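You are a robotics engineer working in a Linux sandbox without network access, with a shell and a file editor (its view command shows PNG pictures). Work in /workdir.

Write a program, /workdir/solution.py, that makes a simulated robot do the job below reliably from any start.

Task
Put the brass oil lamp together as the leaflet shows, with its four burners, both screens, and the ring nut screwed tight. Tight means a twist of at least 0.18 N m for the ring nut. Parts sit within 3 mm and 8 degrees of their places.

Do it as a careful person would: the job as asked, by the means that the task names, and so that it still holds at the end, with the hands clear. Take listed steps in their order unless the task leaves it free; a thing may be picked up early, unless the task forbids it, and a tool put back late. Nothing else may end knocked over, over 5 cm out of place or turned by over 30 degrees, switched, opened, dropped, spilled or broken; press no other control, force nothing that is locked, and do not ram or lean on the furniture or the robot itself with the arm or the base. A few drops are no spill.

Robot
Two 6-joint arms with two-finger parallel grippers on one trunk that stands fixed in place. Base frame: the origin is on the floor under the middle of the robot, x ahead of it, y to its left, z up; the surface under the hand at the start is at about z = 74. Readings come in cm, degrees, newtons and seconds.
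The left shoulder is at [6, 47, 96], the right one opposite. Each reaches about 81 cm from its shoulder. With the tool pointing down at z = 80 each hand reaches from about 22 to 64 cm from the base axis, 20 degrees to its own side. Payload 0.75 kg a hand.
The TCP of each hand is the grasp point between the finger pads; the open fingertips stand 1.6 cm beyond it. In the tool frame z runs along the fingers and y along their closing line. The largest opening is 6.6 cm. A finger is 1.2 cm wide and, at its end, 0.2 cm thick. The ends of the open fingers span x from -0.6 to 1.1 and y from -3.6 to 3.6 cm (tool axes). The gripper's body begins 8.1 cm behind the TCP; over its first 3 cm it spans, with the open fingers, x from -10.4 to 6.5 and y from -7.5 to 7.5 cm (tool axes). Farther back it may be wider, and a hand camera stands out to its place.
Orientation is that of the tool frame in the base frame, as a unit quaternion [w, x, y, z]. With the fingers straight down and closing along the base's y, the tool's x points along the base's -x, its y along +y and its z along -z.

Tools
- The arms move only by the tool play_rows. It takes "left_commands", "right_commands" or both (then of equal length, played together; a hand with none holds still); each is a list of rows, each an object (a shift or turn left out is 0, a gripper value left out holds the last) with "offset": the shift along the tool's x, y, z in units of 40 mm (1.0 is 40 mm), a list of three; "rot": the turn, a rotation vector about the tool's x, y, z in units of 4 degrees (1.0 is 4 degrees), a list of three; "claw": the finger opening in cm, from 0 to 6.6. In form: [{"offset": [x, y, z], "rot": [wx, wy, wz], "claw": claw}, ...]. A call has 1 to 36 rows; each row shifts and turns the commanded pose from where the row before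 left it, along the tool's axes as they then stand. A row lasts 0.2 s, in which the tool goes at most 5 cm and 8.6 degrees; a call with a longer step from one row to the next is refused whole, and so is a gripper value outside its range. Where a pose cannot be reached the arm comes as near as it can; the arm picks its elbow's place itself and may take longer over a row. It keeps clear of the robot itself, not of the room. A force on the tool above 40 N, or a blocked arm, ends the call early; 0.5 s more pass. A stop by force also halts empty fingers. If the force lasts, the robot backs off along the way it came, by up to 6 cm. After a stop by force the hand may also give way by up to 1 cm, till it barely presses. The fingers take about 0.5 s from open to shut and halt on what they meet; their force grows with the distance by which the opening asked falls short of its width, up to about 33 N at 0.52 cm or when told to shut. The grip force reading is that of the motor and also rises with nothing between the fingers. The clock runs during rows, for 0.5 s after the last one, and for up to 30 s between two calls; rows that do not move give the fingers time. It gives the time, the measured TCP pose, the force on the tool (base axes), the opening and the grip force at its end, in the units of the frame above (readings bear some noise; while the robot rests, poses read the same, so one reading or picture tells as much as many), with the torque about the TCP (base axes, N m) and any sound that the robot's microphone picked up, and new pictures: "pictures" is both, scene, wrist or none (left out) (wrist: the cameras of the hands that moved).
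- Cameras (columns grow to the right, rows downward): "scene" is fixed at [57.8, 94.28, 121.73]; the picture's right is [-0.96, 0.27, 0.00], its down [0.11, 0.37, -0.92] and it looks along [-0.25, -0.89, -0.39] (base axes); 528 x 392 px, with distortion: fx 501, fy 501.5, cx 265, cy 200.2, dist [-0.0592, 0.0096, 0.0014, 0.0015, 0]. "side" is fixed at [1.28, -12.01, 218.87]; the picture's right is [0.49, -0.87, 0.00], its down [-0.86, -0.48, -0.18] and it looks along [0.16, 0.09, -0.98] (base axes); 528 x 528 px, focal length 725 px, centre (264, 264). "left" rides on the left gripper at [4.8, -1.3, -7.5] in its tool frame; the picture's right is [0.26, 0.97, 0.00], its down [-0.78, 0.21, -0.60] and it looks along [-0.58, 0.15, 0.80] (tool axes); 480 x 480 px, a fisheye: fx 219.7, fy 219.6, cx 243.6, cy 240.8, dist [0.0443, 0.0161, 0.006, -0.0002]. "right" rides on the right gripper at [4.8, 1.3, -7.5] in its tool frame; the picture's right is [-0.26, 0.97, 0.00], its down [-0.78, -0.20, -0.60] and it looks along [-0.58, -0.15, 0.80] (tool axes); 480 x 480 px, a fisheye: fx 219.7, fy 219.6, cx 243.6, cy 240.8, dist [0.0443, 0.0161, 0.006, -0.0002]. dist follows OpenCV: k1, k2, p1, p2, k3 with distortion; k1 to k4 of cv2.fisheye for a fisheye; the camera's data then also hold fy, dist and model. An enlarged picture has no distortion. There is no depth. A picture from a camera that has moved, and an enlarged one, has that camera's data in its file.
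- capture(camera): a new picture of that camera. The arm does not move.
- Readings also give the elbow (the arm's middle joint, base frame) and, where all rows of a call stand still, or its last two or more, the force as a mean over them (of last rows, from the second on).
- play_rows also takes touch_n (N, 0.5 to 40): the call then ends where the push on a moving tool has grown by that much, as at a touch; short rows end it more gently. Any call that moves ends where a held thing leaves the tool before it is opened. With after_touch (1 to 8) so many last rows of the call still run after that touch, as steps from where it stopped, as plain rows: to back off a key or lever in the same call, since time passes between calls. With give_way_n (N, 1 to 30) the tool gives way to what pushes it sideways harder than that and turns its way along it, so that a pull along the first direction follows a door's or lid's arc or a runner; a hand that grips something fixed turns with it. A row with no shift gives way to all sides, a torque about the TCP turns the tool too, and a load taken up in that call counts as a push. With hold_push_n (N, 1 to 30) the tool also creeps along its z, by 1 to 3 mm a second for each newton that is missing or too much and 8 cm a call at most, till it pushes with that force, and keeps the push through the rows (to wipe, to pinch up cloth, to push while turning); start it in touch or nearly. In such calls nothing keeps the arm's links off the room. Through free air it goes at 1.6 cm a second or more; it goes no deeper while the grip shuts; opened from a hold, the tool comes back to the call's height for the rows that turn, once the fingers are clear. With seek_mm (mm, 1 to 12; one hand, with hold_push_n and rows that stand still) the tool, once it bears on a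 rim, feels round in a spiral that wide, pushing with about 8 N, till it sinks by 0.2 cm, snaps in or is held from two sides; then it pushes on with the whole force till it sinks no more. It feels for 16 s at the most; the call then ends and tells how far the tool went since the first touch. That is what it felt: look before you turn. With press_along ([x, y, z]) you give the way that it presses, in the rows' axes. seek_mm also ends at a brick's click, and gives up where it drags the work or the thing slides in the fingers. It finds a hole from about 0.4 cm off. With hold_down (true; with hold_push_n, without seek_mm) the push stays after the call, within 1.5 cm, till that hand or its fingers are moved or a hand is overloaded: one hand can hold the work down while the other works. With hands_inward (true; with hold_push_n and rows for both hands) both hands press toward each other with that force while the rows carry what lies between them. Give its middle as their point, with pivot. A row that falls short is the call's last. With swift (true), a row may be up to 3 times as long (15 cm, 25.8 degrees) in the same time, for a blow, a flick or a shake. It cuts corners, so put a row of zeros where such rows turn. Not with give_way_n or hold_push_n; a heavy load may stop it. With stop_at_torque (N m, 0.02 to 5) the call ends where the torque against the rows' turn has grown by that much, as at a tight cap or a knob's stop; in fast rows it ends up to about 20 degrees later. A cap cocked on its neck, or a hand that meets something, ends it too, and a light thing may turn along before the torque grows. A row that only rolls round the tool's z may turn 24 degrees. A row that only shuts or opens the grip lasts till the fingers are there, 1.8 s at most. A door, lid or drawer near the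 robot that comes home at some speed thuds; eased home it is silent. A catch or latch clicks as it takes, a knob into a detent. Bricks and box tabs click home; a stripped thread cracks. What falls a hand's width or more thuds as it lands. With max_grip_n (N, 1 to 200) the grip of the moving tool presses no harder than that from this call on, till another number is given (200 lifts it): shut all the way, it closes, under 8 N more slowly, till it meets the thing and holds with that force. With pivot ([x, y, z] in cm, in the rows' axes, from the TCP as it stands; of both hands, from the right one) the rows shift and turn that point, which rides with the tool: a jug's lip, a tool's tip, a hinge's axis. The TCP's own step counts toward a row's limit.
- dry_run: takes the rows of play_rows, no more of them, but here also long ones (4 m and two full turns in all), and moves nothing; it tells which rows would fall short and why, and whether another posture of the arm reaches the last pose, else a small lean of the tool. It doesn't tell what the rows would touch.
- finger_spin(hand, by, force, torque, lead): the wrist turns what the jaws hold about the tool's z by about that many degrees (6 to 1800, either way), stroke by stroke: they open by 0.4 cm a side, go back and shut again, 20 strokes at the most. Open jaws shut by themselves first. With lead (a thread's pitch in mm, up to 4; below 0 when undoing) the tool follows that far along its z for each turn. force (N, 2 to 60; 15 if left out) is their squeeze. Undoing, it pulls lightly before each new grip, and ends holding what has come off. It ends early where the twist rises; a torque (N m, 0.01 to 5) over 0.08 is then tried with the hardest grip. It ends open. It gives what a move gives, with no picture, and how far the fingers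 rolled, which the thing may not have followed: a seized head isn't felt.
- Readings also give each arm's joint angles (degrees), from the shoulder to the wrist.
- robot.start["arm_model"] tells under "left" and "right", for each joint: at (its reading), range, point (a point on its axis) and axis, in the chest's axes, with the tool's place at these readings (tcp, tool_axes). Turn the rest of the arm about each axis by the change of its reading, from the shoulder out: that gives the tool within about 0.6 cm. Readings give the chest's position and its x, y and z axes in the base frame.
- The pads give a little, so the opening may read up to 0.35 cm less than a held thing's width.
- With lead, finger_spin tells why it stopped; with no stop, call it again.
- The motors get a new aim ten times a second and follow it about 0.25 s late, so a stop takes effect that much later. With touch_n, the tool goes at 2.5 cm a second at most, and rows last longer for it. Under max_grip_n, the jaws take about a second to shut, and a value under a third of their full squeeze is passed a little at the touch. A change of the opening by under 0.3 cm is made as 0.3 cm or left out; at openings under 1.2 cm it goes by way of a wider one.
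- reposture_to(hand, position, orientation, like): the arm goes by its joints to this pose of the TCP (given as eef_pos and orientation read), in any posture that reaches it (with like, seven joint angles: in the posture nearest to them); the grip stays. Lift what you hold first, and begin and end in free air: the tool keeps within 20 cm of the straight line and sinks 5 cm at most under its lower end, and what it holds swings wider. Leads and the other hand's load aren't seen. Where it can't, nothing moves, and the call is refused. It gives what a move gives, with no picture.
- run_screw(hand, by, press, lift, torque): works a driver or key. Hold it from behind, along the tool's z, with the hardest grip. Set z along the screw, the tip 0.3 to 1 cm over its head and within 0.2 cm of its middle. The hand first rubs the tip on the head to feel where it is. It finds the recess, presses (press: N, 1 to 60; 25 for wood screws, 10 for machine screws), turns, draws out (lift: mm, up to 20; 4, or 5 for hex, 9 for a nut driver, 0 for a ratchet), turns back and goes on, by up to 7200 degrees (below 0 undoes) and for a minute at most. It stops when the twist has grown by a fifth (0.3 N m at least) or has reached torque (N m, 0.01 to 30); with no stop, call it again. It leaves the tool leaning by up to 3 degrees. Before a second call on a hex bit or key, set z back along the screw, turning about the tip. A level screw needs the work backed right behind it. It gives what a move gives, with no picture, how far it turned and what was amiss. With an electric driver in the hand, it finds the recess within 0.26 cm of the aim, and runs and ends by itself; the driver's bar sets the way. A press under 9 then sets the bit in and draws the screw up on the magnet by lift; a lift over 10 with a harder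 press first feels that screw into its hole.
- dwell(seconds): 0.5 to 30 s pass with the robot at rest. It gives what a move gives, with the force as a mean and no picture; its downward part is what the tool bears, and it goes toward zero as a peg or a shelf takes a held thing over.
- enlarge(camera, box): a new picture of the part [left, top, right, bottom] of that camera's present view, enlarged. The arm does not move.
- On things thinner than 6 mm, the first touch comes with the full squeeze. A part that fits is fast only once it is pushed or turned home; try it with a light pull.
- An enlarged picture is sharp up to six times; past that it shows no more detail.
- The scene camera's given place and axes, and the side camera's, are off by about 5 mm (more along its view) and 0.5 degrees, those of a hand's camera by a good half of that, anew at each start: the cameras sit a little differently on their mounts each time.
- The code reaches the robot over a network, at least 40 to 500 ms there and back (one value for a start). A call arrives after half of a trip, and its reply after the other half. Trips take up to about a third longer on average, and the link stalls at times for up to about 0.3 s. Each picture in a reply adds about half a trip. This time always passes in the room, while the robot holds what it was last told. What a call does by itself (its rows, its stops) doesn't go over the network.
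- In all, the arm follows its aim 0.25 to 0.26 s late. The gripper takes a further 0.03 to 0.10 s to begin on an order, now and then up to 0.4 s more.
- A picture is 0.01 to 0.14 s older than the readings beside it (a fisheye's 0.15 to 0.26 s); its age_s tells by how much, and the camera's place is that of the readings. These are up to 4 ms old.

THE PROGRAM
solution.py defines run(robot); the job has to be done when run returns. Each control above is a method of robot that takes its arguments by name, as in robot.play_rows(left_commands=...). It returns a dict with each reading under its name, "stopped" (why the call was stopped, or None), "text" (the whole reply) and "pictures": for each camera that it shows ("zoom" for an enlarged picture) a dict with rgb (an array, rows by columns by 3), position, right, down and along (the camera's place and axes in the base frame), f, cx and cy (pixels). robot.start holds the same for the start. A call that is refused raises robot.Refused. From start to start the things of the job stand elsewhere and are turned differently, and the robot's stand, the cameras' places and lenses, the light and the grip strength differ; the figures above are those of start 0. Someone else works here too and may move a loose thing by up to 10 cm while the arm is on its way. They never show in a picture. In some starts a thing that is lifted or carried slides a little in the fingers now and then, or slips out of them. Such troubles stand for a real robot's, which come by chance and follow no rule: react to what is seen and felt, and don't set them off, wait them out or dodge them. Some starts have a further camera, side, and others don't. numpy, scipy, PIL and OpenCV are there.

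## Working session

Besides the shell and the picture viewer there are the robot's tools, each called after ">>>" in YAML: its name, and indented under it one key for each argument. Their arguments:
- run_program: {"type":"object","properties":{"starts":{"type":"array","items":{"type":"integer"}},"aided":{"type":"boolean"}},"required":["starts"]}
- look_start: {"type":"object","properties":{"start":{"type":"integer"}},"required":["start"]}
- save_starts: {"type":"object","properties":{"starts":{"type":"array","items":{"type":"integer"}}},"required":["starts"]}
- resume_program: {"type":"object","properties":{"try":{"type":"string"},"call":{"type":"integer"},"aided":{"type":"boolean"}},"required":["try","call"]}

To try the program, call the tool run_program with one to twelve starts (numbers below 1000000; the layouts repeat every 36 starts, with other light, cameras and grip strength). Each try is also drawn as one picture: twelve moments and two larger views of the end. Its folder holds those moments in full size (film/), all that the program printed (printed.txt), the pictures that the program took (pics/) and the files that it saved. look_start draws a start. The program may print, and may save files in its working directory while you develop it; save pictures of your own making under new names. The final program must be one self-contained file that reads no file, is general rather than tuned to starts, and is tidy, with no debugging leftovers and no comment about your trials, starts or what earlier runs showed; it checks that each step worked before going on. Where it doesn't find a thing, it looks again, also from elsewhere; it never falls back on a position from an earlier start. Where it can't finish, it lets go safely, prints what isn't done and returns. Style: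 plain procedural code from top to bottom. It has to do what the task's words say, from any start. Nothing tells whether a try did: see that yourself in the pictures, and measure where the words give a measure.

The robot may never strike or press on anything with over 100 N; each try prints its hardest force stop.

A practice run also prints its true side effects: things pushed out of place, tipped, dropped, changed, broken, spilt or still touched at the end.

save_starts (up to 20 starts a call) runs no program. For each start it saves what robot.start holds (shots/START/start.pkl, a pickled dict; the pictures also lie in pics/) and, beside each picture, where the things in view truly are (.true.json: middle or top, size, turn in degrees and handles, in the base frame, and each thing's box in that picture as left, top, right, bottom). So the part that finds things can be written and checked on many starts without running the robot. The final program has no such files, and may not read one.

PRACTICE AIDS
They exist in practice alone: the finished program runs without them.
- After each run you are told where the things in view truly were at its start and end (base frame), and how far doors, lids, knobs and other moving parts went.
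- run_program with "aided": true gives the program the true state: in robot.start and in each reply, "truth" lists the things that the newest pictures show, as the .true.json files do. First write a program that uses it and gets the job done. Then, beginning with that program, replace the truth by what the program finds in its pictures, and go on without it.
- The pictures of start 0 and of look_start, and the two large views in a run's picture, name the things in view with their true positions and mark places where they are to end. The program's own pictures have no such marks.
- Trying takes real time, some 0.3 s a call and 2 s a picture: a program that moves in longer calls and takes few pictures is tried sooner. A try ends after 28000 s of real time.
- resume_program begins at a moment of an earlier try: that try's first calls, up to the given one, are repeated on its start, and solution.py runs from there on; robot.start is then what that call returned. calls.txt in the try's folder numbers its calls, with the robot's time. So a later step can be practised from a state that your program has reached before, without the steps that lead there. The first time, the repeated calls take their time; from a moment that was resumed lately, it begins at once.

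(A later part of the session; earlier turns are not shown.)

```bash
cd /workdir/src; cat d_motion.py e_survey.py
```

```text
# ---------------------------------------------------------------- room to move in

STAND_FRONT, STAND_TOP = 16.0, 84.0   # the slab that carries the arms
WEIGHTS = {"stem": 2.1, "dish": 4.0, "font": 5.0, "lid": 1.0, "bracket": 1.0, "spacer": 0.8, "nut": 0.7}   # newtons
HEAVY = ("stem", "dish", "font")
BOX_EDGES = np.array([prism([(*box[:4], z) for z in np.linspace(*box[4:], 6)]) for box in HAND_BOXES]).reshape(-1, 3)


def joints_for(hand, tool):
    """The readings at which the tool truly has this pose, or None if the arm can't take it."""
    q = solve_joints(hand, tool @ inverse(NODES[hand]["pose"]))
    if q is None:
        return None
    q = q - ARMS[hand]["offsets"]
    return q if (q > LOWEST).all() and (q < HIGHEST).all() else None


def tool_at(hand, q):
    return forward(hand, q + ARMS[hand]["offsets"]) @ NODES[hand]["pose"]


def strain(q):
    """How near a posture is to the ends of the joints' ranges, and how far the wrist is twisted."""
    margins = np.degrees(np.minimum(q - LOWEST, HIGHEST - q))
    near, very_near = (np.maximum(0, 1 - margins / wanted) ** 2 for wanted in ((20, 8, 25, 70, 20, 25), 4))
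    return float((near + 6 * very_near).sum() + 0.1 * (q[3] ** 2 + q[5] ** 2))


def trail(hand, q, sense, name):
    """How far the soft joints trail their commands, by weight and by friction against the sense they last moved in."""
    points, axes, tool = arm_frames(hand, q)
    at_elbow, at_hand, at_tool = (np.cross(point - points, axes)[:, 2] / 30
                                  for point in (points[2], points[4] + 7 * tool[:3, 2], tool[:3, 3]))
    own = at_hand + at_elbow * (0, 0.75, 0, 0, 0, 0)
    load = at_tool * WEIGHTS.get(name, 0)
    friction = np.abs(own) * (0, 0.37, 0, 0, 0, 0) + (0.1, 0.41, 0.38, 0.1, 0.2, 0.05)
    return np.radians(sense * friction - own * (0, 0.69, 0.4, 2, 0.8, 0) - load * (0, 0.065, 0.065, 0.3, 0.3, 0))


def overreach(hand, q, name):
    """By how much an arm reaches too far to lift a part with ease. At about 5 cm its shoulder is too weak."""
    return max(0.0, (np.degrees(abs(trail(hand, q, -1, name)[1])) - 3.65) / 0.063)


def hand_corners(width):
    return np.r_[np.reshape(fingers(width, FINGER), (-1, 3)), BOX_EDGES]


def arm_points(hand):
    arm = ARMS[hand]
    joints, _, tool = arm_frames(hand, arm["joints"] + arm["offsets"])
    bones = np.r_[np.linspace(joints[2], joints[4], 10), np.linspace(joints[4], apply(tool, (0, 0, -14)), 3)]
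    around = np.concatenate([bones + 6 * sign * axis for axis in np.eye(3) for sign in (-1, 1)])
    body = mesh(*fingers(arm["width"], FINGER), *[block(*box) for box in HAND_BOXES])["cloud"]
    return np.r_[around, apply(tool, body), apply(tool, hand_corners(arm["width"]))]


def obstacles(hand=None, without=()):
    """Points on all that stands on the table and, for a hand that is named, on the other arm."""
    clouds = [cloud_of(name)[::1 if SHAPES[kind(name)]["radius"] > 5 else 4] for name in things()
              if name not in without and (hand is None or NODES[name]["parent"] != hand)]
    return np.concatenate(clouds + [arm_points(OTHER[hand]) if hand else np.zeros((0, 3))])


def box_distance(points, low, high):
    return np.linalg.norm(np.maximum(np.maximum(low - points, points - high), 0), axis=-1)


def hand_distance(tool, width, points):
    """The least distance from points to a hand."""
    local = apply(inverse(tool), points)
    local = local[(np.abs(local - (-2, 0, -11)) < (13, 12, 17)).all(1)]
    if not len(local):
        return 4.0
    local[:, 1] = np.abs(local[:, 1])
    sections = np.array(FINGER[:-1])
    x0, x1, y0, y1 = (np.interp(local[:, 2], sections[:, 4], sections[:, k]) for k in range(4))
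    to_finger = box_distance(local, np.c_[x0, y0 + width / 2, 0 * x0 - 8.1], np.c_[x1, y1 + width / 2, 0 * x0 + 1.6])
    boxes = np.array(HAND_BOXES)[:, None]
    return float(min(4, to_finger.min(), box_distance(local, boxes[..., ::2], boxes[..., 1::2]).min()))


def clearance(hand, q, width, points, load=None):
    """The least distance of an arm, and of a load (shape, pose in the tool), from points, table and stand."""
    joints, _, tool = arm_frames(hand, q + ARMS[hand]["offsets"])
    corners = apply(tool, hand_corners(width))
    share = np.clip((points - joints[2]) @ (joints[4] - joints[2]) / FOREARM ** 2, 0, 1)[:, None]
    gaps = [hand_distance(tool, width, points), corners[:, 2].min() - TABLE + 0.8,
            np.linalg.norm(points - joints[2] - share * (joints[4] - joints[2]), axis=1).min() - 4]
    if load is not None:
        vertices = load[0]["vertices"]
        gaps.append(box_distance(apply(inverse(tool @ load[1]), points), vertices.min(0), vertices.max(0)).min())
        corners = np.r_[corners, apply(tool @ load[1], vertices)]
        gaps.append(corners[:, 2].min() - TABLE + 0.8)
    return float(min(*gaps, np.maximum(corners[:, 0] - STAND_FRONT, corners[:, 2] - STAND_TOP).min() - 1))


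def load_of(hand):
    name = held(hand)
    return None if name is None else (SHAPES[kind(name)], NODES[name]["pose"])


def lifted(hand, q, height):
    """The posture with the wrist higher, and drawn in toward the shoulder where it must be."""
    tool = raised(forward(hand, q), height)
    wrist = tool[:3, 3] - tool[:3, 2] * WRIST_TO_TCP - SHOULDER[hand]
    limit = max(56.0, length(wrist - (0, 0, height)))
    for_weight = min(overreach(hand, q, held(hand)) - max(0, 4 - height), 10 * height)
    for_length = length(wrist[:2]) - np.sqrt(max(limit ** 2 - wrist[2] ** 2, 1))
    tool[:2, 3] -= unit(wrist[:2]) * max(0, for_weight, for_length)
    result = solve_joints(hand, tool)
    if result[4] < LOWEST[4] or np.abs(result - q)[3:].max() > 1.0:
        result[3:] = q[3:]
    return np.clip(result, np.minimum(LOWEST, q), np.maximum(HIGHEST, q))


def route(hand, goal):
    """Postures that lead to the goal over all that is in the way, as low as will do, or None."""
    start, width, load, points = ARMS[hand]["joints"], ARMS[hand]["width"], load_of(hand), obstacles(hand)
    ends = [min(2.5, clearance(hand, q, width, points, load)) for q in (start, goal)]
    best, best_gap = None, -np.inf
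    for level in (0, 84, 88, 92, 97, 102, 107, 112, 118):
        up, down = ([lifted(hand, q, h) for h in np.linspace(0, max(0, level - forward(hand, q)[2, 3]), 6)]
                    for q in (start, goal))
        across = list(np.linspace(up[-1], down[-1], 3 + int(np.abs(up[-1] - down[-1]).max() / 0.06)))
        path = up + across[1:-1] + down[::-1]
        spots = np.array([forward(hand, q)[:3, 3] for q in path])
        gap = min(clearance(hand, q, width, points, load)
                  - min(2.5, *(0.8 * end - 0.1 + 0.2 * length(spot - at) for end, at in zip(ends, spots[[0, -1]])))
                  for q, spot in zip(path, spots))
        if gap > best_gap:
            best, best_gap = path, gap
        if gap >= 0:
            break
    return best if best_gap > -1.5 else None


# ---------------------------------------------------------------- moving

def send(robot, hand, aims, claw=None, **options):
    """Command a list of tool poses, one a row."""
    arm, rows, reply = ARMS[hand], [], None
    for aim in aims:
        start, way = arm["command"], difference(aim, arm["command"])
        parts = int(max(length(way[:3]) / 4.8, np.degrees(length(way[3:])) / 8.2)) + 1
        for part in range(1, parts + 1):
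            target = nudged(start, way * part / parts)
            change = difference(inverse(arm["command"]) @ target, np.eye(4))
            rows.append({"offset": (change[:3] / 4).tolist(), "rot": (np.degrees(change[3:]) / 4).tolist(),
                         **({} if claw is None else {"claw": float(claw)})})
            arm["command"] = target
    for first in range(0, len(rows), 36):
        reply = note(robot.play_rows(**{hand + "_commands": rows[first:first + 36]}, **options))
        if reply["stopped"]:
            arm.update(command=read_tool(reply, hand), sense=np.zeros(6), adrift=True)
            break
    return reply


def follow(robot, hand, path, speed, claw=None, free=True, **options):
    """Go through postures at a speed in cm a second, leading each joint. In free air, learn from what is missed."""
    arm = ARMS[hand]
    path = np.array([arm["joints"], *path])
    ways = np.array([difference(forward(hand, b), forward(hand, a)) for a, b in zip(path, path[1:])])
    turns = np.maximum(np.linalg.norm(ways[:, 3:], axis=1), np.abs(np.diff(path, axis=0)).max(1) * 0.7)
    marks = np.r_[0, np.cumsum(np.maximum(np.linalg.norm(ways[:, :3], axis=1) * 5 / speed, turns / 0.11) + 1e-9)]
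    count = int(marks[-1] + min(2, marks[-1]) + 1)
    pace = np.cumsum(np.minimum(3, np.minimum(np.arange(1, count + 1), np.arange(count, 0, -1))))
    arm["lag"] *= np.exp(-np.abs(path[-1] - path[0]).max())
    aims, before = [], path[0]
    for q in np.array([np.interp(pace / pace[-1] * marks[-1], marks, column) for column in path.T]).T:
        arm["sense"] = np.clip(arm["sense"] + (q - before) / 0.001, -1, 1)
        learned = arm["lag"].mean(0) + arm["sense"] * (arm["lag"][1] - arm["lag"][0]) / 2
        aims.append(forward(hand, q + trail(hand, q, arm["sense"], held(hand)) + learned))
        before = q
    reply = send(robot, hand, aims + aims[-1:], claw, **options)
    if reply["stopped"] or not free:
        return reply
    short = length(difference(forward(hand, path[-1]), forward(hand, arm["joints"]))[:3])
    if short > 0.9:
        take_command(robot, hand)   # the robot may have held the arm back, and then rows count from there
        if short > 2.5:
            raise Trouble("the %s arm is held back" % hand)
    else:
        missed = 0.5 * np.clip(path[-1] - arm["joints"], -0.02, 0.02)
        arm["lag"] = np.clip(arm["lag"] + missed * (0.75 + 0.25 * np.outer((-1, 1), arm["sense"])), -0.02, 0.02)
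    return reply


def must(reply):
    if reply["stopped"]:
        raise Trouble("the arm was stopped: %s" % reply["stopped"])
    return reply


def reach(hand, tool):
    q = joints_for(hand, tool)
    if q is None:
        raise Trouble("a pose is beyond the %s arm" % hand)
    return q


def travel(robot, hand, q, claw=None):
    path = route(hand, q)
    if path is None:
        raise Trouble("there is no free way for the %s arm" % hand)
    must(follow(robot, hand, path, 11 if held(hand) else 16, claw))


def slide(robot, hand, tool, speed=5, claw=None, **options):
    """Move the tool along a straight line."""
    start = pose_of(hand)
    way = difference(tool, start)
    count = int(length(way[:3]) + length(way[3:]) * 10) + 1
    path = [joints_for(hand, nudged(start, way * k / count)) for k in range(1, count)]
    return follow(robot, hand, [q for q in path if q is not None] + [reach(hand, tool)], speed, claw, **options)


def jaws(robot, hand, width, **options):
    return send(robot, hand, [ARMS[hand]["command"]], width, **options)


def take_command(robot, hand):
    """Rows only ever say 'so much farther', so now and then tell the arm outright where it is to be."""
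    arm = ARMS[hand]
    tool = forward(hand, arm["joints"] + trail(hand, arm["joints"], 0, held(hand)))
    x, y, z, w = Rotation.from_matrix(tool[:3, :3]).as_quat()
    arm.update(command=tool, sense=np.zeros(6), lag=np.zeros((2, 6)), adrift=False)
    try:
        note(robot.reposture_to(hand=hand, position=tool[:3, 3].tolist(), orientation=[w, x, y, z], like=arm["angles"]))
    except robot.Refused:   # too near the robot itself; where the arm stands then has to do for its command
        arm["adrift"] = True


def station(hand, x, y, z, azimuth, tilt):
    """The posture for a pose given as for the left hand, mirrored for the right."""
    side = 1 if hand == "left" else -1
    return reach(hand, frame((x, side * y, z), pointing(side * azimuth, tilt)))


def park(robot, hand):
    home = station(hand, 30, 42, 106, 0, 10)
    if np.abs(home - ARMS[hand]["joints"]).max() > 0.1:
        travel(robot, hand, home, None if held(hand) else OPEN)


# ---------------------------------------------------------------- finding the parts

COUNTS = {"foot": 1, "dish": 1, "font": 1, "bracket": 1, "stem": 1, "nut": 1, "spacer": 1, "lid": 1,
          "burner": 4, "screen": 2}
LEANS = {"stem": (0, 82), "spacer": (0, 90), "nut": (0, 101), "burner": (0, 90), "screen": (0, 90)}   # as parts rest
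STATIONS = [(30, 42, 106, 0, 10), (36, 13, 106, -10, 15), (50, 33, 107, -105, 25), (38, 26, 106, 0, -20),
            (44, 26, 106, -150, -20), (34, 34, 106, -90, -20), (44, 26, 108, 35, 10), (52, 45, 105, -40, 15)]
LOST = set()   # things that are not where they were last seen
VIEWS = []     # wide pictures, each with the readings it was taken at


def missing(kinds=COUNTS):
    return [k for k in kinds if sum(kind(name) == k and name not in LOST for name in things()) < COUNTS[k]]


def resting(part, lean, yaw, place):
    """The pose of a part that rests, leaning by some degrees, on the table or on or in the holder, over a place."""
    axes = rot_z(np.radians(yaw)) @ rot_x(np.radians(lean))
    on_holder = ("holder" in NODES and lean in LEANS.get(part, (0,))
                 and (np.abs(apply(inverse(pose_of("holder")), (*place[:2], 0))[:2]) < (5.75, 9.25)).all())
    height = TABLE + (0.6 if part == "screen" and lean == 0 else 1.7 * on_holder) - bottom(part, frame(axes=axes))
    return frame((*(place[:2] - (axes @ SHAPES[part]["cloud"].mean(0))[:2]), height), axes)


def on_table(name, pose, shift):
    """Believe a thing to rest at a pose, give or take a shift."""
    lean = 4 if not upright(pose) else 2 if kind(name) == "screen" else 0.1
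    spin = 0.1 if upright(pose) and kind(name) not in SYMMETRY else min(10, 15 * shift)
    put(name, None, pose, spread(shift, shift, 0.02 if upright(pose) else 0.08, lean, lean, spin))


def ground_point(picture, place, height):
    camera = pose_of("camera " + picture["hand"])
    ray = camera[:3, :3] @ rays(picture, place)[0]
    return camera[:3, 3] + ray * (height - camera[2, 3]) / min(ray[2], -0.05)


def laid_on(picture, signs, centre, part, lean, yaw):
    """How well a part that rests with a lean and a yaw can be laid on a patch of evidence, and its pose then."""
    def under(place, pose):
        return resting(part, lean, yaw, ground_point(picture, place, apply(pose, SHAPES[part]["cloud"].mean(0))[2]))

    view = inverse(pose_of("camera " + picture["hand"]))
    pose = under(centre, resting(part, lean, yaw, ground_point(picture, centre, TABLE + 2)))
    for limit in (70, 20):
        shift, score = shift_by_colour(picture, signs, SHAPES[part], view @ pose, limit)
        centre = centre + shift
        pose = under(centre, pose)
        if score < 0.3:
            break
    return score, yaw, pose


def identify(picture, direction, colour, kinds):
    """Try the missing kinds of part on a patch of colour, and take the one that fits."""
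    view, centre = inverse(pose_of("camera " + picture["hand"])), pixels(picture, direction)[0]
    depth = length(apply(view, ground_point(picture, centre, TABLE + 2)))
    signs, guesses = evidence(picture, colour, in_view(picture, LOST), depth - 10), []
    for part in kinds:
        leans = LEANS.get(part, (0,))
        propped = [leans[-1] + more for more in (-36, -18, 18, 36) if LOST and part in LEANS]   # on something else
        for lean in [*leans, *propped]:
            period, pitch = (360, 20) if lean else (SYMMETRY.get(part, 0), 10)
            yaws = range(0, period + 1, pitch)
            for _ in range(2 if period else 1):
                score, yaw, pose = max((laid_on(picture, signs, centre, part, lean, yaw) for yaw in yaws),
                                       key=lambda guess: guess[0])
                yaws = yaw + pitch * np.array([-0.33, 0, 0.33])
            guesses.append((score - 0.1 * (lean in propped), part, pose))
    best = (0, None, None, None)
    for score, part, pose in sorted(guesses, key=lambda guess: -guess[0])[:4]:
        if score > 0.5 and all(length(pose_of(name)[:2, 3] - pose[:2, 3]) > 2.5
                               for name in things() if name not in LOST and kind(name) in COUNTS):
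            on_table(part + " guess", pose, 0.4)
            result = fit(picture, part + " guess") if showing(picture["hand"], part + " guess") > 0.7 else None
            del NODES[part + " guess"]
            if sound(result) and result["edges"] > 0.6 and result["edges"] + score > max(1.3, best[0]):
                best = (result["edges"] + score, part, pose, result)
    _, part, pose, result = best
    if part is None:
        return
    names = [part] if COUNTS[part] == 1 else ["%s %d" % (part, i + 1) for i in range(COUNTS[part])]
    name = min((n for n in names if n in LOST or n not in NODES),
               key=lambda n: length(pose_of(n)[:3, 3] - pose[:3, 3]) if n in NODES else 12)
    on_table(name, pose, 6)
    result["sensitivity"] = relation(name, picture["hand"])
    believe(result)
    LOST.discard(name)


def discover(robot, hand, wide):
    """Take a closer look at each patch of a part's colour that no known thing explains."""
    for colour, mask in (("brass", "brass"), ("copper", "copper"), ("screen", "green")):
        kinds = [part for part in COUNTS if COLOURS.get(part, "brass") == colour]
        _, labels, stats, centres = cv2.connectedComponentsWithStats(
            cv2.morphologyEx((wide[mask] > 0.5).astype(np.uint8), cv2.MORPH_CLOSE, np.ones((3, 3), np.uint8)))
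        for label in 1 + np.argsort(-stats[1:, 4]):
            patch = (labels == label).astype(np.uint8)
            ring = cv2.dilate(patch, np.ones((9, 9), np.uint8)) > patch
            if patch.sum() < 15 or (wide["table"] + wide["wood"])[ring].mean() < 0.3 or wide["paper"][ring].mean() > 0.4:
                continue
            for _ in range(3):
                free = patch.copy()
                for shape, pose, material in in_view(wide, LOST):
                    if material != "wood":
                        free[cv2.dilate(silhouette(wide, shape, pose), np.ones((5, 5), np.uint8)) > 0] = 0
                places = np.argwhere(free)[:, ::-1]
                if not missing(kinds) or len(places) < max(15, patch.sum() / 20):
                    break
                centre, known = np.median(places, axis=0), len(things()) - len(LOST)
                point = ground_point(wide, centre, TABLE + 1.5)
                if point[0] < STAND_FRONT or length(point - pose_of("camera " + hand)[:3, 3]) > 62:
                    break
                edge = [ground_point(wide, place, TABLE + 1.5) for place in places[::1 + len(places) // 60]]
                picture = close_picture(robot, hand, edge, 2.0)
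                if picture is not None:
                    identify(picture, rays(wide, centre)[0], colour, missing(kinds))
                if len(things()) - len(LOST) == known:
                    break


def loose_things():
    return [name for name in things() if kind(name) in COUNTS and NODES[name]["parent"] is None]


def scan(robot, hand, limit=6):
    """From where the hand is, look at known things, which calibrates the arm, and then for missing ones."""
    wide, eye = wide_picture(robot, hand), pose_of("camera " + hand)[:3, 3]
    if "holder" not in NODES:
        VIEWS.append((wide, ARMS[hand]["joints"]))
    near = [name for name in loose_things() if name not in LOST and length(pose_of(name)[:3, 3] - eye) < 58]
    near = [name for name in near if showing(hand, name) > 0.75]
    for name in sorted(near, key=lambda name: -SHAPES[kind(name)]["radius"])[:limit]:
        if not look(robot, hand, name):
            on_table(name, pose_of(name), 1.5)
            if not look(robot, hand, name):
                LOST.add(name)
    discover(robot, hand, wide)


def seen_as(points, layer):
    """How much points in the room have a colour in each wide picture; NaN where it doesn't show them."""
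    values = []
    for wide, joints in VIEWS:
        hand = wide["hand"]
        seen = apply(inverse(forward(hand, joints + ARMS[hand]["offsets"]) @ NODES["camera " + hand]["pose"]), points)
        u, v = np.clip(pixels(wide, seen), 0, np.array(wide["rgb"].shape[1::-1]) - 1).round().astype(int).T
        values.append(np.where((unit(seen)[:, 2] > 0.5) & (wide["dark"][v, u] < 0.5), wide[layer][v, u], np.nan))
    return np.array(values)


def best_pose(poses, within, around, layer):
    """Of some poses, the one at which points within a thing have its colour and points around it have not."""
    points = np.r_[within, around]
    signs = np.r_[np.ones(len(within)), -np.ones(len(around))]
    values = seen_as(np.concatenate([apply(pose, points) for pose in poses]), layer) - 0.35
    return poses[(np.nansum(values, 0).reshape(len(poses), -1) @ signs).argmax()]


def find_furniture():
    """The table's near edge, the leaflet and the holder are only kept clear of; wide pictures place them well enough."""
    strips = [(x, seen_as(np.array([(x, y, TABLE) for y in range(-30, 31, 2)]), "table")) for x in range(16, 44)]
    edge = next((x for x, seen in strips if np.nansum(seen - 0.4) > 10), 40)
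    put("table", None, frame((edge, 0, TABLE)), np.zeros(6))
    board = np.array([(0.68 * z, y, z) for z in (1, 3, 8, 16, 24) for y in np.linspace(-20, 20, 9)])
    beside = np.array([(x, y, 0) for x in (-1, -3) for y in np.linspace(-20, 20, 9)]
                      + [(0.68 * z, y, z) for z in (2, 6, 10, 14, 18) for y in (-23, 23)])
    pose = frame((62, 0, TABLE))
    for size in (3, 0.6):
        steps = np.arange(-6, 7) * size
        pose = best_pose([nudged(pose, spread(x, 2 * y, 0, 0, 0, 2.5 * a)) for x in steps for y in steps for a in steps],
                         board, beside, "paper")
    put("leaflet", None, pose, np.zeros(6))
    top = np.array([(x, y, 1.7) for x in np.linspace(-5, 5, 4) for y in np.linspace(-8.5, 8.5, 6)])
    beside = np.array([(x, y, 0) for x in (-7, 7) for y in np.linspace(-8, 8, 5)]
                      + [(x, y, 0) for x in np.linspace(-5, 5, 4) for y in (-10.5, 10.5)])
    screens = [pose_of(name) for name in things() if kind(name) == "screen"]
    pose = frame((*np.mean(screens, 0)[:2, 3], TABLE))
    pose = best_pose([pose @ turned(a) @ frame((0, -5.7, 0)) for a in range(0, 360, 2)], top, beside, "wood")
    put("holder", None, pose, np.zeros(6))
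    VIEWS.clear()


def search(robot, kinds=COUNTS, least=0):
    """Look from one station after another till nothing of these kinds is missing."""
    for number, numbers in enumerate(STATIONS):
        for hand in HANDS:
            if number >= least and not missing(kinds):
                return
            if not held(hand):
                park(robot, OTHER[hand])
                travel(robot, hand, station(hand, *numbers), OPEN)
                scan(robot, hand)
    if missing(kinds):
        raise Trouble("not found: " + ", ".join(missing(kinds)))


def survey(robot):
    for hand in HANDS:
        tool = pose_of(hand)
        must(follow(robot, hand, [lifted(hand, ARMS[hand]["joints"], h) for h in
                                  np.linspace(0, max(0, 106 - tool[2, 3]), 6)], 16))
        park(robot, hand)
        take_command(robot, hand)
        for width in (2.0, OPEN):
            jaws(robot, hand, width)
            observe(close_picture(robot, hand, pose_of(hand)[:3, 3], 5), hand)
    search(robot, least=3)
    find_furniture()
```

```bash
cd /workdir/src; cat f_plan.py h_main.py
```

```text
# ---------------------------------------------------------------- choosing grips and places

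PAD = np.array([0.39, 0, 1.1])        # the middle between the pads, in the tool frame
# For each part: the height on its axis at which it is gripped, its width there, and the tilt of the tool that suits it.
GRIPS = {"foot": (6.5, 0.78, 55), "stem": (1.9, 3.58, 55), "dish": (1.7, 2.8, 50), "font": (4.0, 4.4, 35),
         "lid": (0.95, 4.8, 30), "bracket": (1.0, 2.4, 30), "spacer": (1.45, 2.78, 35), "burner": (2.0, 1.6, 30),
         "screen": (4.6, 0.4, 20), "nut": (3.9, 4.23, 20)}
# A part that has fallen over may also be taken lengthwise, the nut by its ring's wall: the height and width for that.
LENGTHWISE = {"stem": (2.25, 4.5), "spacer": (1.35, 2.7), "burner": (1.6, 3.2), "nut": (5.67, 0.69)}
SCREEN_WIDTH = 5.55
SEATS = {"stem": 2.55, "dish": 7.05, "font": 9.48, "lid": 13.66, "bracket": 15.46, "spacer": 16.96, "nut": 20.38}
NUT_HOME, PITCH = 19.66, 0.125   # the nut's seat is the start of the thread; it is screwed down to here
SOCKET, SLOT = frame((SOCKET_RADIUS, 0, 2.0)), frame((SLOT_RADIUS, 0, 0.3)) @ turned(90)
YAWS = range(0, 360, 15)
TRIED = []   # the hand and the tool's pose of each grip so far: if a part is still there, another grip is preferred


def nearest_hand(point):
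    return min(HANDS, key=lambda hand: length(point - SHOULDER[hand]))


def girth(name, grip):
    """How wide a part is between the pads when it has this pose in the tool."""
    if abs(grip[1, 2]) > 0.9:
        return LENGTHWISE[kind(name)][1]
    return SCREEN_WIDTH if kind(name) == "screen" and abs(grip[1, 0]) > 0.7 else GRIPS[kind(name)][1]


def opening(name, part, grip):
    return min(OPEN, girth(name, grip) + (2 if upright(part) or name == "nut" and girth(name, grip) > 1 else 1.3))


def grips(name, part):
    """Poses of the tool, its jaws level, that take a part at a pose, each with what speaks against it."""
    height, _, best = GRIPS[kind(name)]
    along, azimuths, askew, tilts = 0, (0, 180), [0], range(-45, 70, 5)
    if not upright(part):
        along, best = heading(part[:3, 2]), None
        askew = [0] + [90] * (kind(name) in LENGTHWISE) + [-50, -25, 25, 50] * (name == "nut")
    elif kind(name) in ("screen", "nut"):
        along = heading(part[:3, 1 if name == "nut" else 0])
    elif kind(name) == "bracket":
        along, askew = heading(part[:3, 0]), [-30, -15, 0, 15, 30]
    else:
        azimuths, tilts = YAWS, range(0, 70, 5)
    floor = bottom(kind(name), part) - 0.15
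    for azimuth in azimuths:
        for turn in askew:
            spot = apply(part, (0, 0, LENGTHWISE[kind(name)][0] if turn == 90 else height))
            for tilt in tilts:
                axes = pointing(along + azimuth + turn, tilt)
                tips = spot[2] - 0.5 * np.abs(axes[2]).sum()
                cost = min(8, (turn / 20) ** 2) + (0 if best is None else ((tilt - best) / 30) ** 2)
                yield cost, raised(frame(spot - axes @ PAD, axes), max(0, floor - tips))


def short_of(name, tool, distance):
    """Where the tool is some way before its grip: above it or, for the foot's tall rod, drawn back."""
    return tool @ frame((0, 0, -distance)) if name == "foot" else raised(tool, distance)


def posture_cost(hand, tool, rise, name):
    """How strained the arm is with a part at a pose and some way above it."""
    postures = [joints_for(hand, short_of(name, tool, distance)) for distance in (0, rise)]
    if postures[0] is None or postures[1] is None or np.abs(postures[0] - postures[1]).max() > 1.2:
        return np.inf
    return 2 * sum(strain(q) for q in postures) + ((overreach(hand, postures[0], name) / 2) ** 2 if name in HEAVY else 0)


def crowding(hand, tool, width, points):
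    """How hemmed in an arm is at a pose, and its hand on the way down to it."""
    gap = clearance(hand, joints_for(hand, tool), width, points)
    if gap < 0.25:
        return np.inf
    gaps = np.array([gap, min(hand_distance(raised(tool, height), width, points) for height in (0, 3.5))])
    return (np.maximum(0, 2.5 - gaps) ** 2).sum() / 2 + 20 * max(0, 0.7 - gaps.min()) + 50 * (gaps.min() < 0.25)


def around(name, part):
    """What a hand has to keep clear of when it holds a part at a pose: not what lies just under the part."""
    points, (height, width, _) = obstacles(without=[name]), GRIPS[kind(name)]
    own = SHAPES[kind(name)]["cloud"]
    points = np.r_[points, apply(part, own[own[:, 2] > height + 4])]
    offsets = points - apply(part, (0, 0, height))
    under = (offsets[:, 2] < -0.6) | (points[:, 2] < bottom(kind(name), part) + 0.15)
    return points[~under | (np.hypot(offsets[:, 0], offsets[:, 1]) > (width / 2 + 2.5 if upright(part) else 6))]


def goal_pose(goal):
    return pose_of(goal["parent"]) @ goal["pose"]


def best_goal(name, hand, grip, goals, memory, hover=3):
    """The cost and the goal at which a part with this pose in the tool is put most easily."""
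    ranked, best, ungrip = [], (np.inf, None), inverse(grip)
    for goal in goals:
        tool = goal_pose(goal) @ ungrip
        if abs(tool[2, 1]) > 0.9:   # one finger would lie under the part
            continue
        key = (hand, (np.round(tool * 50) + 0.0).tobytes())
        if key not in memory:
            memory[key] = [posture_cost(hand, tool, goal["rise"] + hover, name), None]
        ranked.append((goal["cost"] + memory[key][0], key, tool, goal))
    for cost, key, tool, goal in sorted(ranked, key=lambda entry: entry[0]):
        if cost >= best[0]:
            break
        if memory[key][1] is None:
            place = goal_pose(goal)[:3, 3].round(1).tobytes()
            if place not in memory:
                memory[place] = around(name, goal_pose(goal))
            memory[key][1] = crowding(hand, tool, min(OPEN, girth(name, grip) + 0.8), memory[place])
        best = min(best, (cost + memory[key][1], goal), key=lambda entry: entry[0])
    return best


def plan(name, goals, part=None):
    """The cost, the hand and the part's pose in its tool with which a part gets to one of the goals most easily."""
    part = pose_of(name) if part is None else part
    points, memory, best = around(name, part), {}, (np.inf, None, None)
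    ranked = [(cost + posture_cost(hand, tool, 7, name), hand, tool) for cost, tool in grips(name, part) for hand in HANDS]
    for cost, hand, tool in sorted(ranked, key=lambda entry: entry[0]):
        if cost + min(goal["cost"] for goal in goals) >= best[0]:
            break
        grip = inverse(tool) @ part
        cost += crowding(hand, tool, opening(name, part, grip), points)
        cost += sum(2.5 for other, pose in TRIED if other == hand and (np.abs(tool - pose) < (0.4, 0.4, 0.4, 1.6)).all())
        if cost < best[0]:
            best = min(best, (cost + best_goal(name, hand, grip, goals, memory)[0], hand, grip), key=lambda e: e[0])
    return best


def goal(parent, pose, rise, cost=0.0):
    """A pose in the parent's frame that a part reaches by coming straight down from a rise above it."""
    return {"parent": parent, "pose": pose, "rise": rise, "cost": cost}


def on_rod(part, yaw, cost=0.0):
    return goal("foot", raised(turned(yaw), SEATS[part]), ROD_TOP - SEATS[part], cost)


def in_slot(hole, cost=0.0):
    return [goal("bracket", hole @ turned(yaw), 1.1, cost) for yaw in (0, 180)]


def free_holes(parent, first, count):
    taken = [NODES[name]["pose"][:3, 3] for name in things() if NODES[name]["parent"] == parent]
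    holes = [turned(360 * k / count) @ first for k in range(count)]
    return [hole for hole in holes if all(length(hole[:3, 3] - place) > 2 for place in taken)]


def imagine_lamp(site, yaw, without=()):
    """For planning, let the lamp stand at a site, all but its screens on, the bracket at a yaw. Gives what undoes it."""
    foot = frame(site, pose_of("foot")[:3, :3])
    poses = {"foot": foot, **{part: foot @ on_rod(part, yaw + 45 * (part == "font"))["pose"] for part in SEATS}}
    poses.update({"burner %d" % (k + 1): poses["font"] @ turned(90 * k) @ SOCKET for k in range(4)})
    before = {name: NODES[name] for name in poses if name not in without}
    NODES.update({name: {**node, "parent": None, "pose": poses[name]} for name, node in before.items()})
    return before


def screens_cost(site, yaw):
    """How hard it will be to set the screens with the lamp at a site and its bracket at a yaw."""
    before = imagine_lamp(site, yaw)
    slots = [in_slot(turned(end) @ SLOT) for end in (0, 180)]
    cost = sum(min(20, plan(name, goals)[0]) for goals in slots for name in ("screen 1", "screen 2")) / 2
    NODES.update(before)
    return cost


def bracket_cost(yaw):
    direct = plan("bracket", [on_rod("bracket", yaw + turn) for turn in (0, 180)])[0]
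    return min(10, direct) / 2 + screens_cost(pose_of("foot")[:3, 3], yaw)


def seats(name):
    """The goals that a part has on the lamp."""
    part = kind(name)
    if part == "burner":
        return [goal("font", hole @ turned(yaw), 1.1) for hole in free_holes("font", SOCKET, 4) for yaw in YAWS]
    if part == "screen":
        holes, other = free_holes("bracket", SLOT, 2), "screen 2" if name == "screen 1" else "screen 1"
        costs = [min(30, plan(other, in_slot(hole))[0]) for hole in holes[::-1]] if len(holes) == 2 else [0]
        return [target for hole, cost in zip(holes, costs) for target in in_slot(hole, cost)]
    if part == "font":
        costs = np.array([bracket_cost(yaw + 45) for yaw in range(0, 180, 15)]).reshape(2, 6).min(0)
        return [on_rod(part, yaw, costs[yaw % 90 // 15]) for yaw in YAWS]
    if part == "bracket":
        yaws = heading(NODES["font"]["pose"][:3, 0]) + np.array([45, 135])
        costs = [screens_cost(pose_of("foot")[:3, 3], yaw) for yaw in yaws]
        return [on_rod(part, yaw + turn, cost) for yaw, cost in zip(yaws, costs) for turn in (0, 180)]
    return [on_rod(part, yaw) for yaw in YAWS]


def table_places(radius):
    """A grid of places on which a radius is well on the table, and their distances from the two shoulders."""
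    places = np.array([(x, y, TABLE) for x in np.arange(pose_of("table")[0, 3] + radius + 1.5, 58, 1.5)
                       for y in np.arange(-60, 61, 1.5)])
    return places, np.array([np.hypot(*(places - SHOULDER[hand])[:, :2].T) for hand in HANDS])


def from_track(points, start, ends):
    """For each straight track from a start to one of the ends, how far points lie beside it or ahead of it."""
    offsets, ways = (points - start)[:, :2], (ends - start)[:, :2]
    shares = offsets @ ways.T / ((ways ** 2).sum(1) + 1e-9)
    distances = np.linalg.norm(offsets[:, None] - np.clip(shares, 0, 1)[..., None] * ways, axis=2)
    return np.where(shares > 0, distances, 99)


def spread_out(places, costs, spacing, count):
    """The numbers of the cheapest places that lie some way apart."""
    chosen, costs = [], costs.copy()
    while len(chosen) < count and costs.min() < 60:
        chosen.append(costs.argmin())
        costs[np.linalg.norm(places - places[chosen[-1]], axis=1) < spacing] = np.inf
    return chosen


def lamp_site():
    """Where to slide the foot so that both arms reach it, one from straight above, and the parts that are in the way."""
    foot = pose_of("foot")[:3, 3]
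    places, reaches = table_places(6.2)
    places, reaches = np.r_[[foot], places], np.c_[[length((foot - SHOULDER[hand])[:2]) for hand in HANDS], reaches]
    costs = (np.maximum(0, [(reaches.min(0) - 49.5) / 1.0, (reaches.max(0) - 62) / 3, (31 - places[:, 0]) / 3]) ** 2).sum(0)
    costs[1:] += 3
    blocking = {}
    for name in set(things()) - {"foot"}:
        points = cloud_of(name)[::4]
        room = np.linalg.norm(points[:, None, :2] - places[:, :2], axis=2).min(0)
        late = kind(name) not in ("stem", "dish", "holder")   # taken when the dish already hangs over the table
        blocking[name] = (room < (9.5 if late else 6.5)) | (from_track(points, foot, places).min(0) < 7.2)
        moving = {"holder": 99, "leaflet": 99, "screen": 99, "burner": 3, "nut": 3}.get(kind(name), 2)
        costs += np.where(blocking[name], moving, (np.maximum(0, (13 if late else 8) - room) / 2.5) ** 2)
    best = (np.inf, 0)
    for i in spread_out(places, costs, 2.5, 10):
        if costs[i] < best[0]:
            best = min(best, (costs[i] + min(screens_cost(places[i], yaw) for yaw in range(0, 180, 30)), i))
    site, blockers = places[best[1]], [name for name in blocking if blocking[name][best[1]]]
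    for name in set(loose_things()) - {"foot", "stem", "dish", "screen 1", "screen 2", *blockers}:
        if length(pose_of(name)[:3, 3] - site) < 22:
            before = imagine_lamp(site, 0, [name, "bracket"])
            if plan(name, [goal(None, pose_of(name), 1)])[0] > 10:
                blockers.append(name)
            NODES.update(before)
    return site, sorted(blockers, key=lambda name: length(pose_of(name)[:3, 3] - foot))


def stopovers(name, site, onward=(), lying=False):
    """Goals on the table, clear of the lamp's way to its site, at which a part can be taken anew for onward goals."""
    part, foot, goals = kind(name), pose_of("foot")[:3, 3], []
    lying = part in LEANS and (lying or not upright(pose_of(name)))
    radius = SHAPES[part]["radius"] if lying else np.linalg.norm(SHAPES[part]["vertices"][:, :2], axis=1).max()
    places, reaches = table_places(radius)
    points = obstacles(without=[name])
    room = np.array([np.hypot(*(points - place)[:, :2].T).min() for place in places]) - radius
    to_lamp = np.minimum(from_track(places, foot, np.array([site]))[:, 0] + 5, np.linalg.norm(places - site, axis=1))
    taker = HANDS.index(NODES[name]["parent"] or nearest_hand(pose_of(name)[:3, 3]))
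    costs = (np.maximum(0, [(5 - room) / 2, (reaches.min(0) - 52) / 4, (36 - reaches.min(0)) / 3, (27 - places[:, 0]) / 3,
                            (reaches[taker] - 62) / 3, (radius + (9 if onward else 15) - to_lamp) / 1.5]) ** 2).sum(0)
    costs += reaches.max(0) / (12 if onward else 30) + 99 * (room < 1.2)
    for i in spread_out(places, costs, 6, 14):
        if part != "screen":
            further = plan(name, onward, resting(part, 0, 0, places[i]))[0] if onward else 0
            goals += [goal(None, resting(part, 0, yaw, places[i]), 1, costs[i] + min(further, 15 if lying else np.inf))
                      for yaw in range(0, 360, 20)]
        away = heading(places[i] - SHOULDER[nearest_hand(places[i])])
        for turn in range(0, 360, 45) if lying else []:   # at worst it is only laid down, best across the arm's direction
            pose = resting(part, LEANS[part][1], away + turn, places[i])
            further = min(40, plan(name, onward, pose)[0]) + 10 if part == "screen" and onward else 20 + turn % 180 / 15
            goals.append(goal(None, pose, 1, costs[i] + further))
    return goals


def as_held(name, pose):
    """A pose on the table, at the place and yaw of another, in which a part leans as it does now."""
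    axes = rot_z(np.radians(heading(pose[:3, 0]))) @ pose_of(name)[:3, :3]
    return frame((*pose[:2, 3], TABLE - bottom(kind(name), frame(axes=axes))), axes)


def next_goals(name):
    """A part's seats, and stopovers too where the direct way is awkward."""
    goals = seats(name)
    if kind(name) == "screen" and upright(pose_of(name)) or plan(name, goals)[0] < min(goal["cost"] for goal in goals) + 7:
        return goals
    if name == "bracket" and upright(pose_of(name)):   # its stopover is the rod, on which it sits askew for the time
        askew = [on_rod(name, yaw) for yaw in YAWS]
        return goals + [{**other, "cost": 6 + plan(name, goals, goal_pose(other))[0], "askew": True} for other in askew]
    return goals + stopovers(name, pose_of("foot")[:3, 3], goals)


def in_the_way(name):
    """The nearest loose part that hems another in and can be moved aside, with the goals for it."""
    points = cloud_of(name)[::8, None]
    gaps = {other: np.linalg.norm(points - cloud_of(other)[::8], axis=2).min()
            for other in loose_things() if other not in (name, "foot")}
    for other in sorted(gaps, key=gaps.get):
        goals = stopovers(other, pose_of("foot")[:3, 3]) if gaps[other] < 6 else []
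        if goals and plan(other, goals)[1] is not None:
            return other, goals
    raise Trouble("no hand can take the " + name)


# ---------------------------------------------------------------- the job

BURNERS, SCREENS = ["burner %d" % k for k in (1, 2, 3, 4)], ["screen 1", "screen 2"]
STEPS = ["survey", "foot", "stem", "dish", "font", *BURNERS, "lid", "bracket", "spacer", "nut", "straightening",
         "tightening", *SCREENS, "inspection"]
DONE = set()   # the steps, other than putting a part on, that are done


def steps_left():
    return [name for name in STEPS if name not in DONE and not on_lamp(name)]


def set_foot(robot):
    """Bring the foot to where the lamp can be built, first moving aside what is in the way."""
    site, blockers = lamp_site()
    if on_lamp("stem") or not blockers and length(site - pose_of("foot")[:3, 3]) < 1:
        DONE.add("foot")
    elif blockers:
        move(robot, blockers[0], stopovers(blockers[0], site))
    else:
        slide_foot(robot, site)


def inspect(robot):
    """See that nothing has fallen out since it was put in, and that the bracket lies between the spouts."""
    if abs(bracket_askew(robot)) > 8:
        print("not done: the bracket has turned from its place between the spouts")
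    for name in SCREENS + BURNERS:
        if not seen_on_lamp(robot, name):
            lose(name)
            raise Trouble("the %s is no longer in its place" % name)


def work_on(robot, name):
    """Take the next move toward a step."""
    chores = {"survey": survey, "straightening": straighten, "tightening": screw, "inspection": inspect}
    if any(map(held, HANDS)):
        for hand in filter(held, HANDS):
            free_hand(robot, hand)
    elif name in chores:
        chores[name](robot)
        DONE.add(name)
    elif LOST:
        search(robot)
    elif name == "foot":
        set_foot(robot)
    else:
        alike = [other for other in steps_left() if kind(other) == kind(name)]
        if len(alike) > 1:
            name = min(alike, key=lambda other: plan(other, seats(other))[0])
        goals = next_goals(name)
        move(robot, *((name, goals) if plan(name, goals)[1] else in_the_way(name)))


def free_hand(robot, hand):
    """After trouble, set down what a hand still holds, open it and draw it back."""
    name = held(hand)
    if name not in (None, "foot") and gripping(hand):
        lift(robot, hand, name)
        take_command(robot, hand)
        park(robot, OTHER[hand])
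        goals = stopovers(name, pose_of("foot")[:3, 3], lying=True)
        goals += [goal(None, as_held(name, other["pose"]), 1, other["cost"] + 50) for other in goals]
        return set_down(robot, hand, name, carry(robot, hand, name, goals))
    jaws(robot, hand, min(OPEN, max(ARMS[hand]["width"], 2) + 1))
    if name is not None:
        lose(name)
    back_off(robot, hand)


def recover(robot):
    for hand in sorted(HANDS, key=lambda hand: held(hand) is not None):
        for _ in range(3):
            try:
                if held(hand) or not held(OTHER[hand]):
                    free_hand(robot, hand)
                break
            except (Trouble, robot.Refused) as trouble:
                print(trouble)


def work(robot):
    setbacks = []
    for _ in range(70):
        if not steps_left() or len(setbacks) > 16 or any(setbacks.count(one) > 4 for one in setbacks):
            break
        try:
            work_on(robot, steps_left()[0])
        except (Trouble, robot.Refused) as trouble:
            print(trouble)
            setbacks += [str(trouble)] * (3 if str(trouble).startswith("not found") else 1)
            recover(robot)
    for hand in HANDS:
        try:
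            park(robot, hand)
        except (Trouble, robot.Refused) as trouble:
            print(trouble)
    print("not done: " + ", ".join(steps_left()) if steps_left() else "the lamp is put together")


def run(robot):
    for memory in (DONE, LOST, TRIED, VIEWS):
        memory.clear()
    begin(robot)
    work(robot)
```

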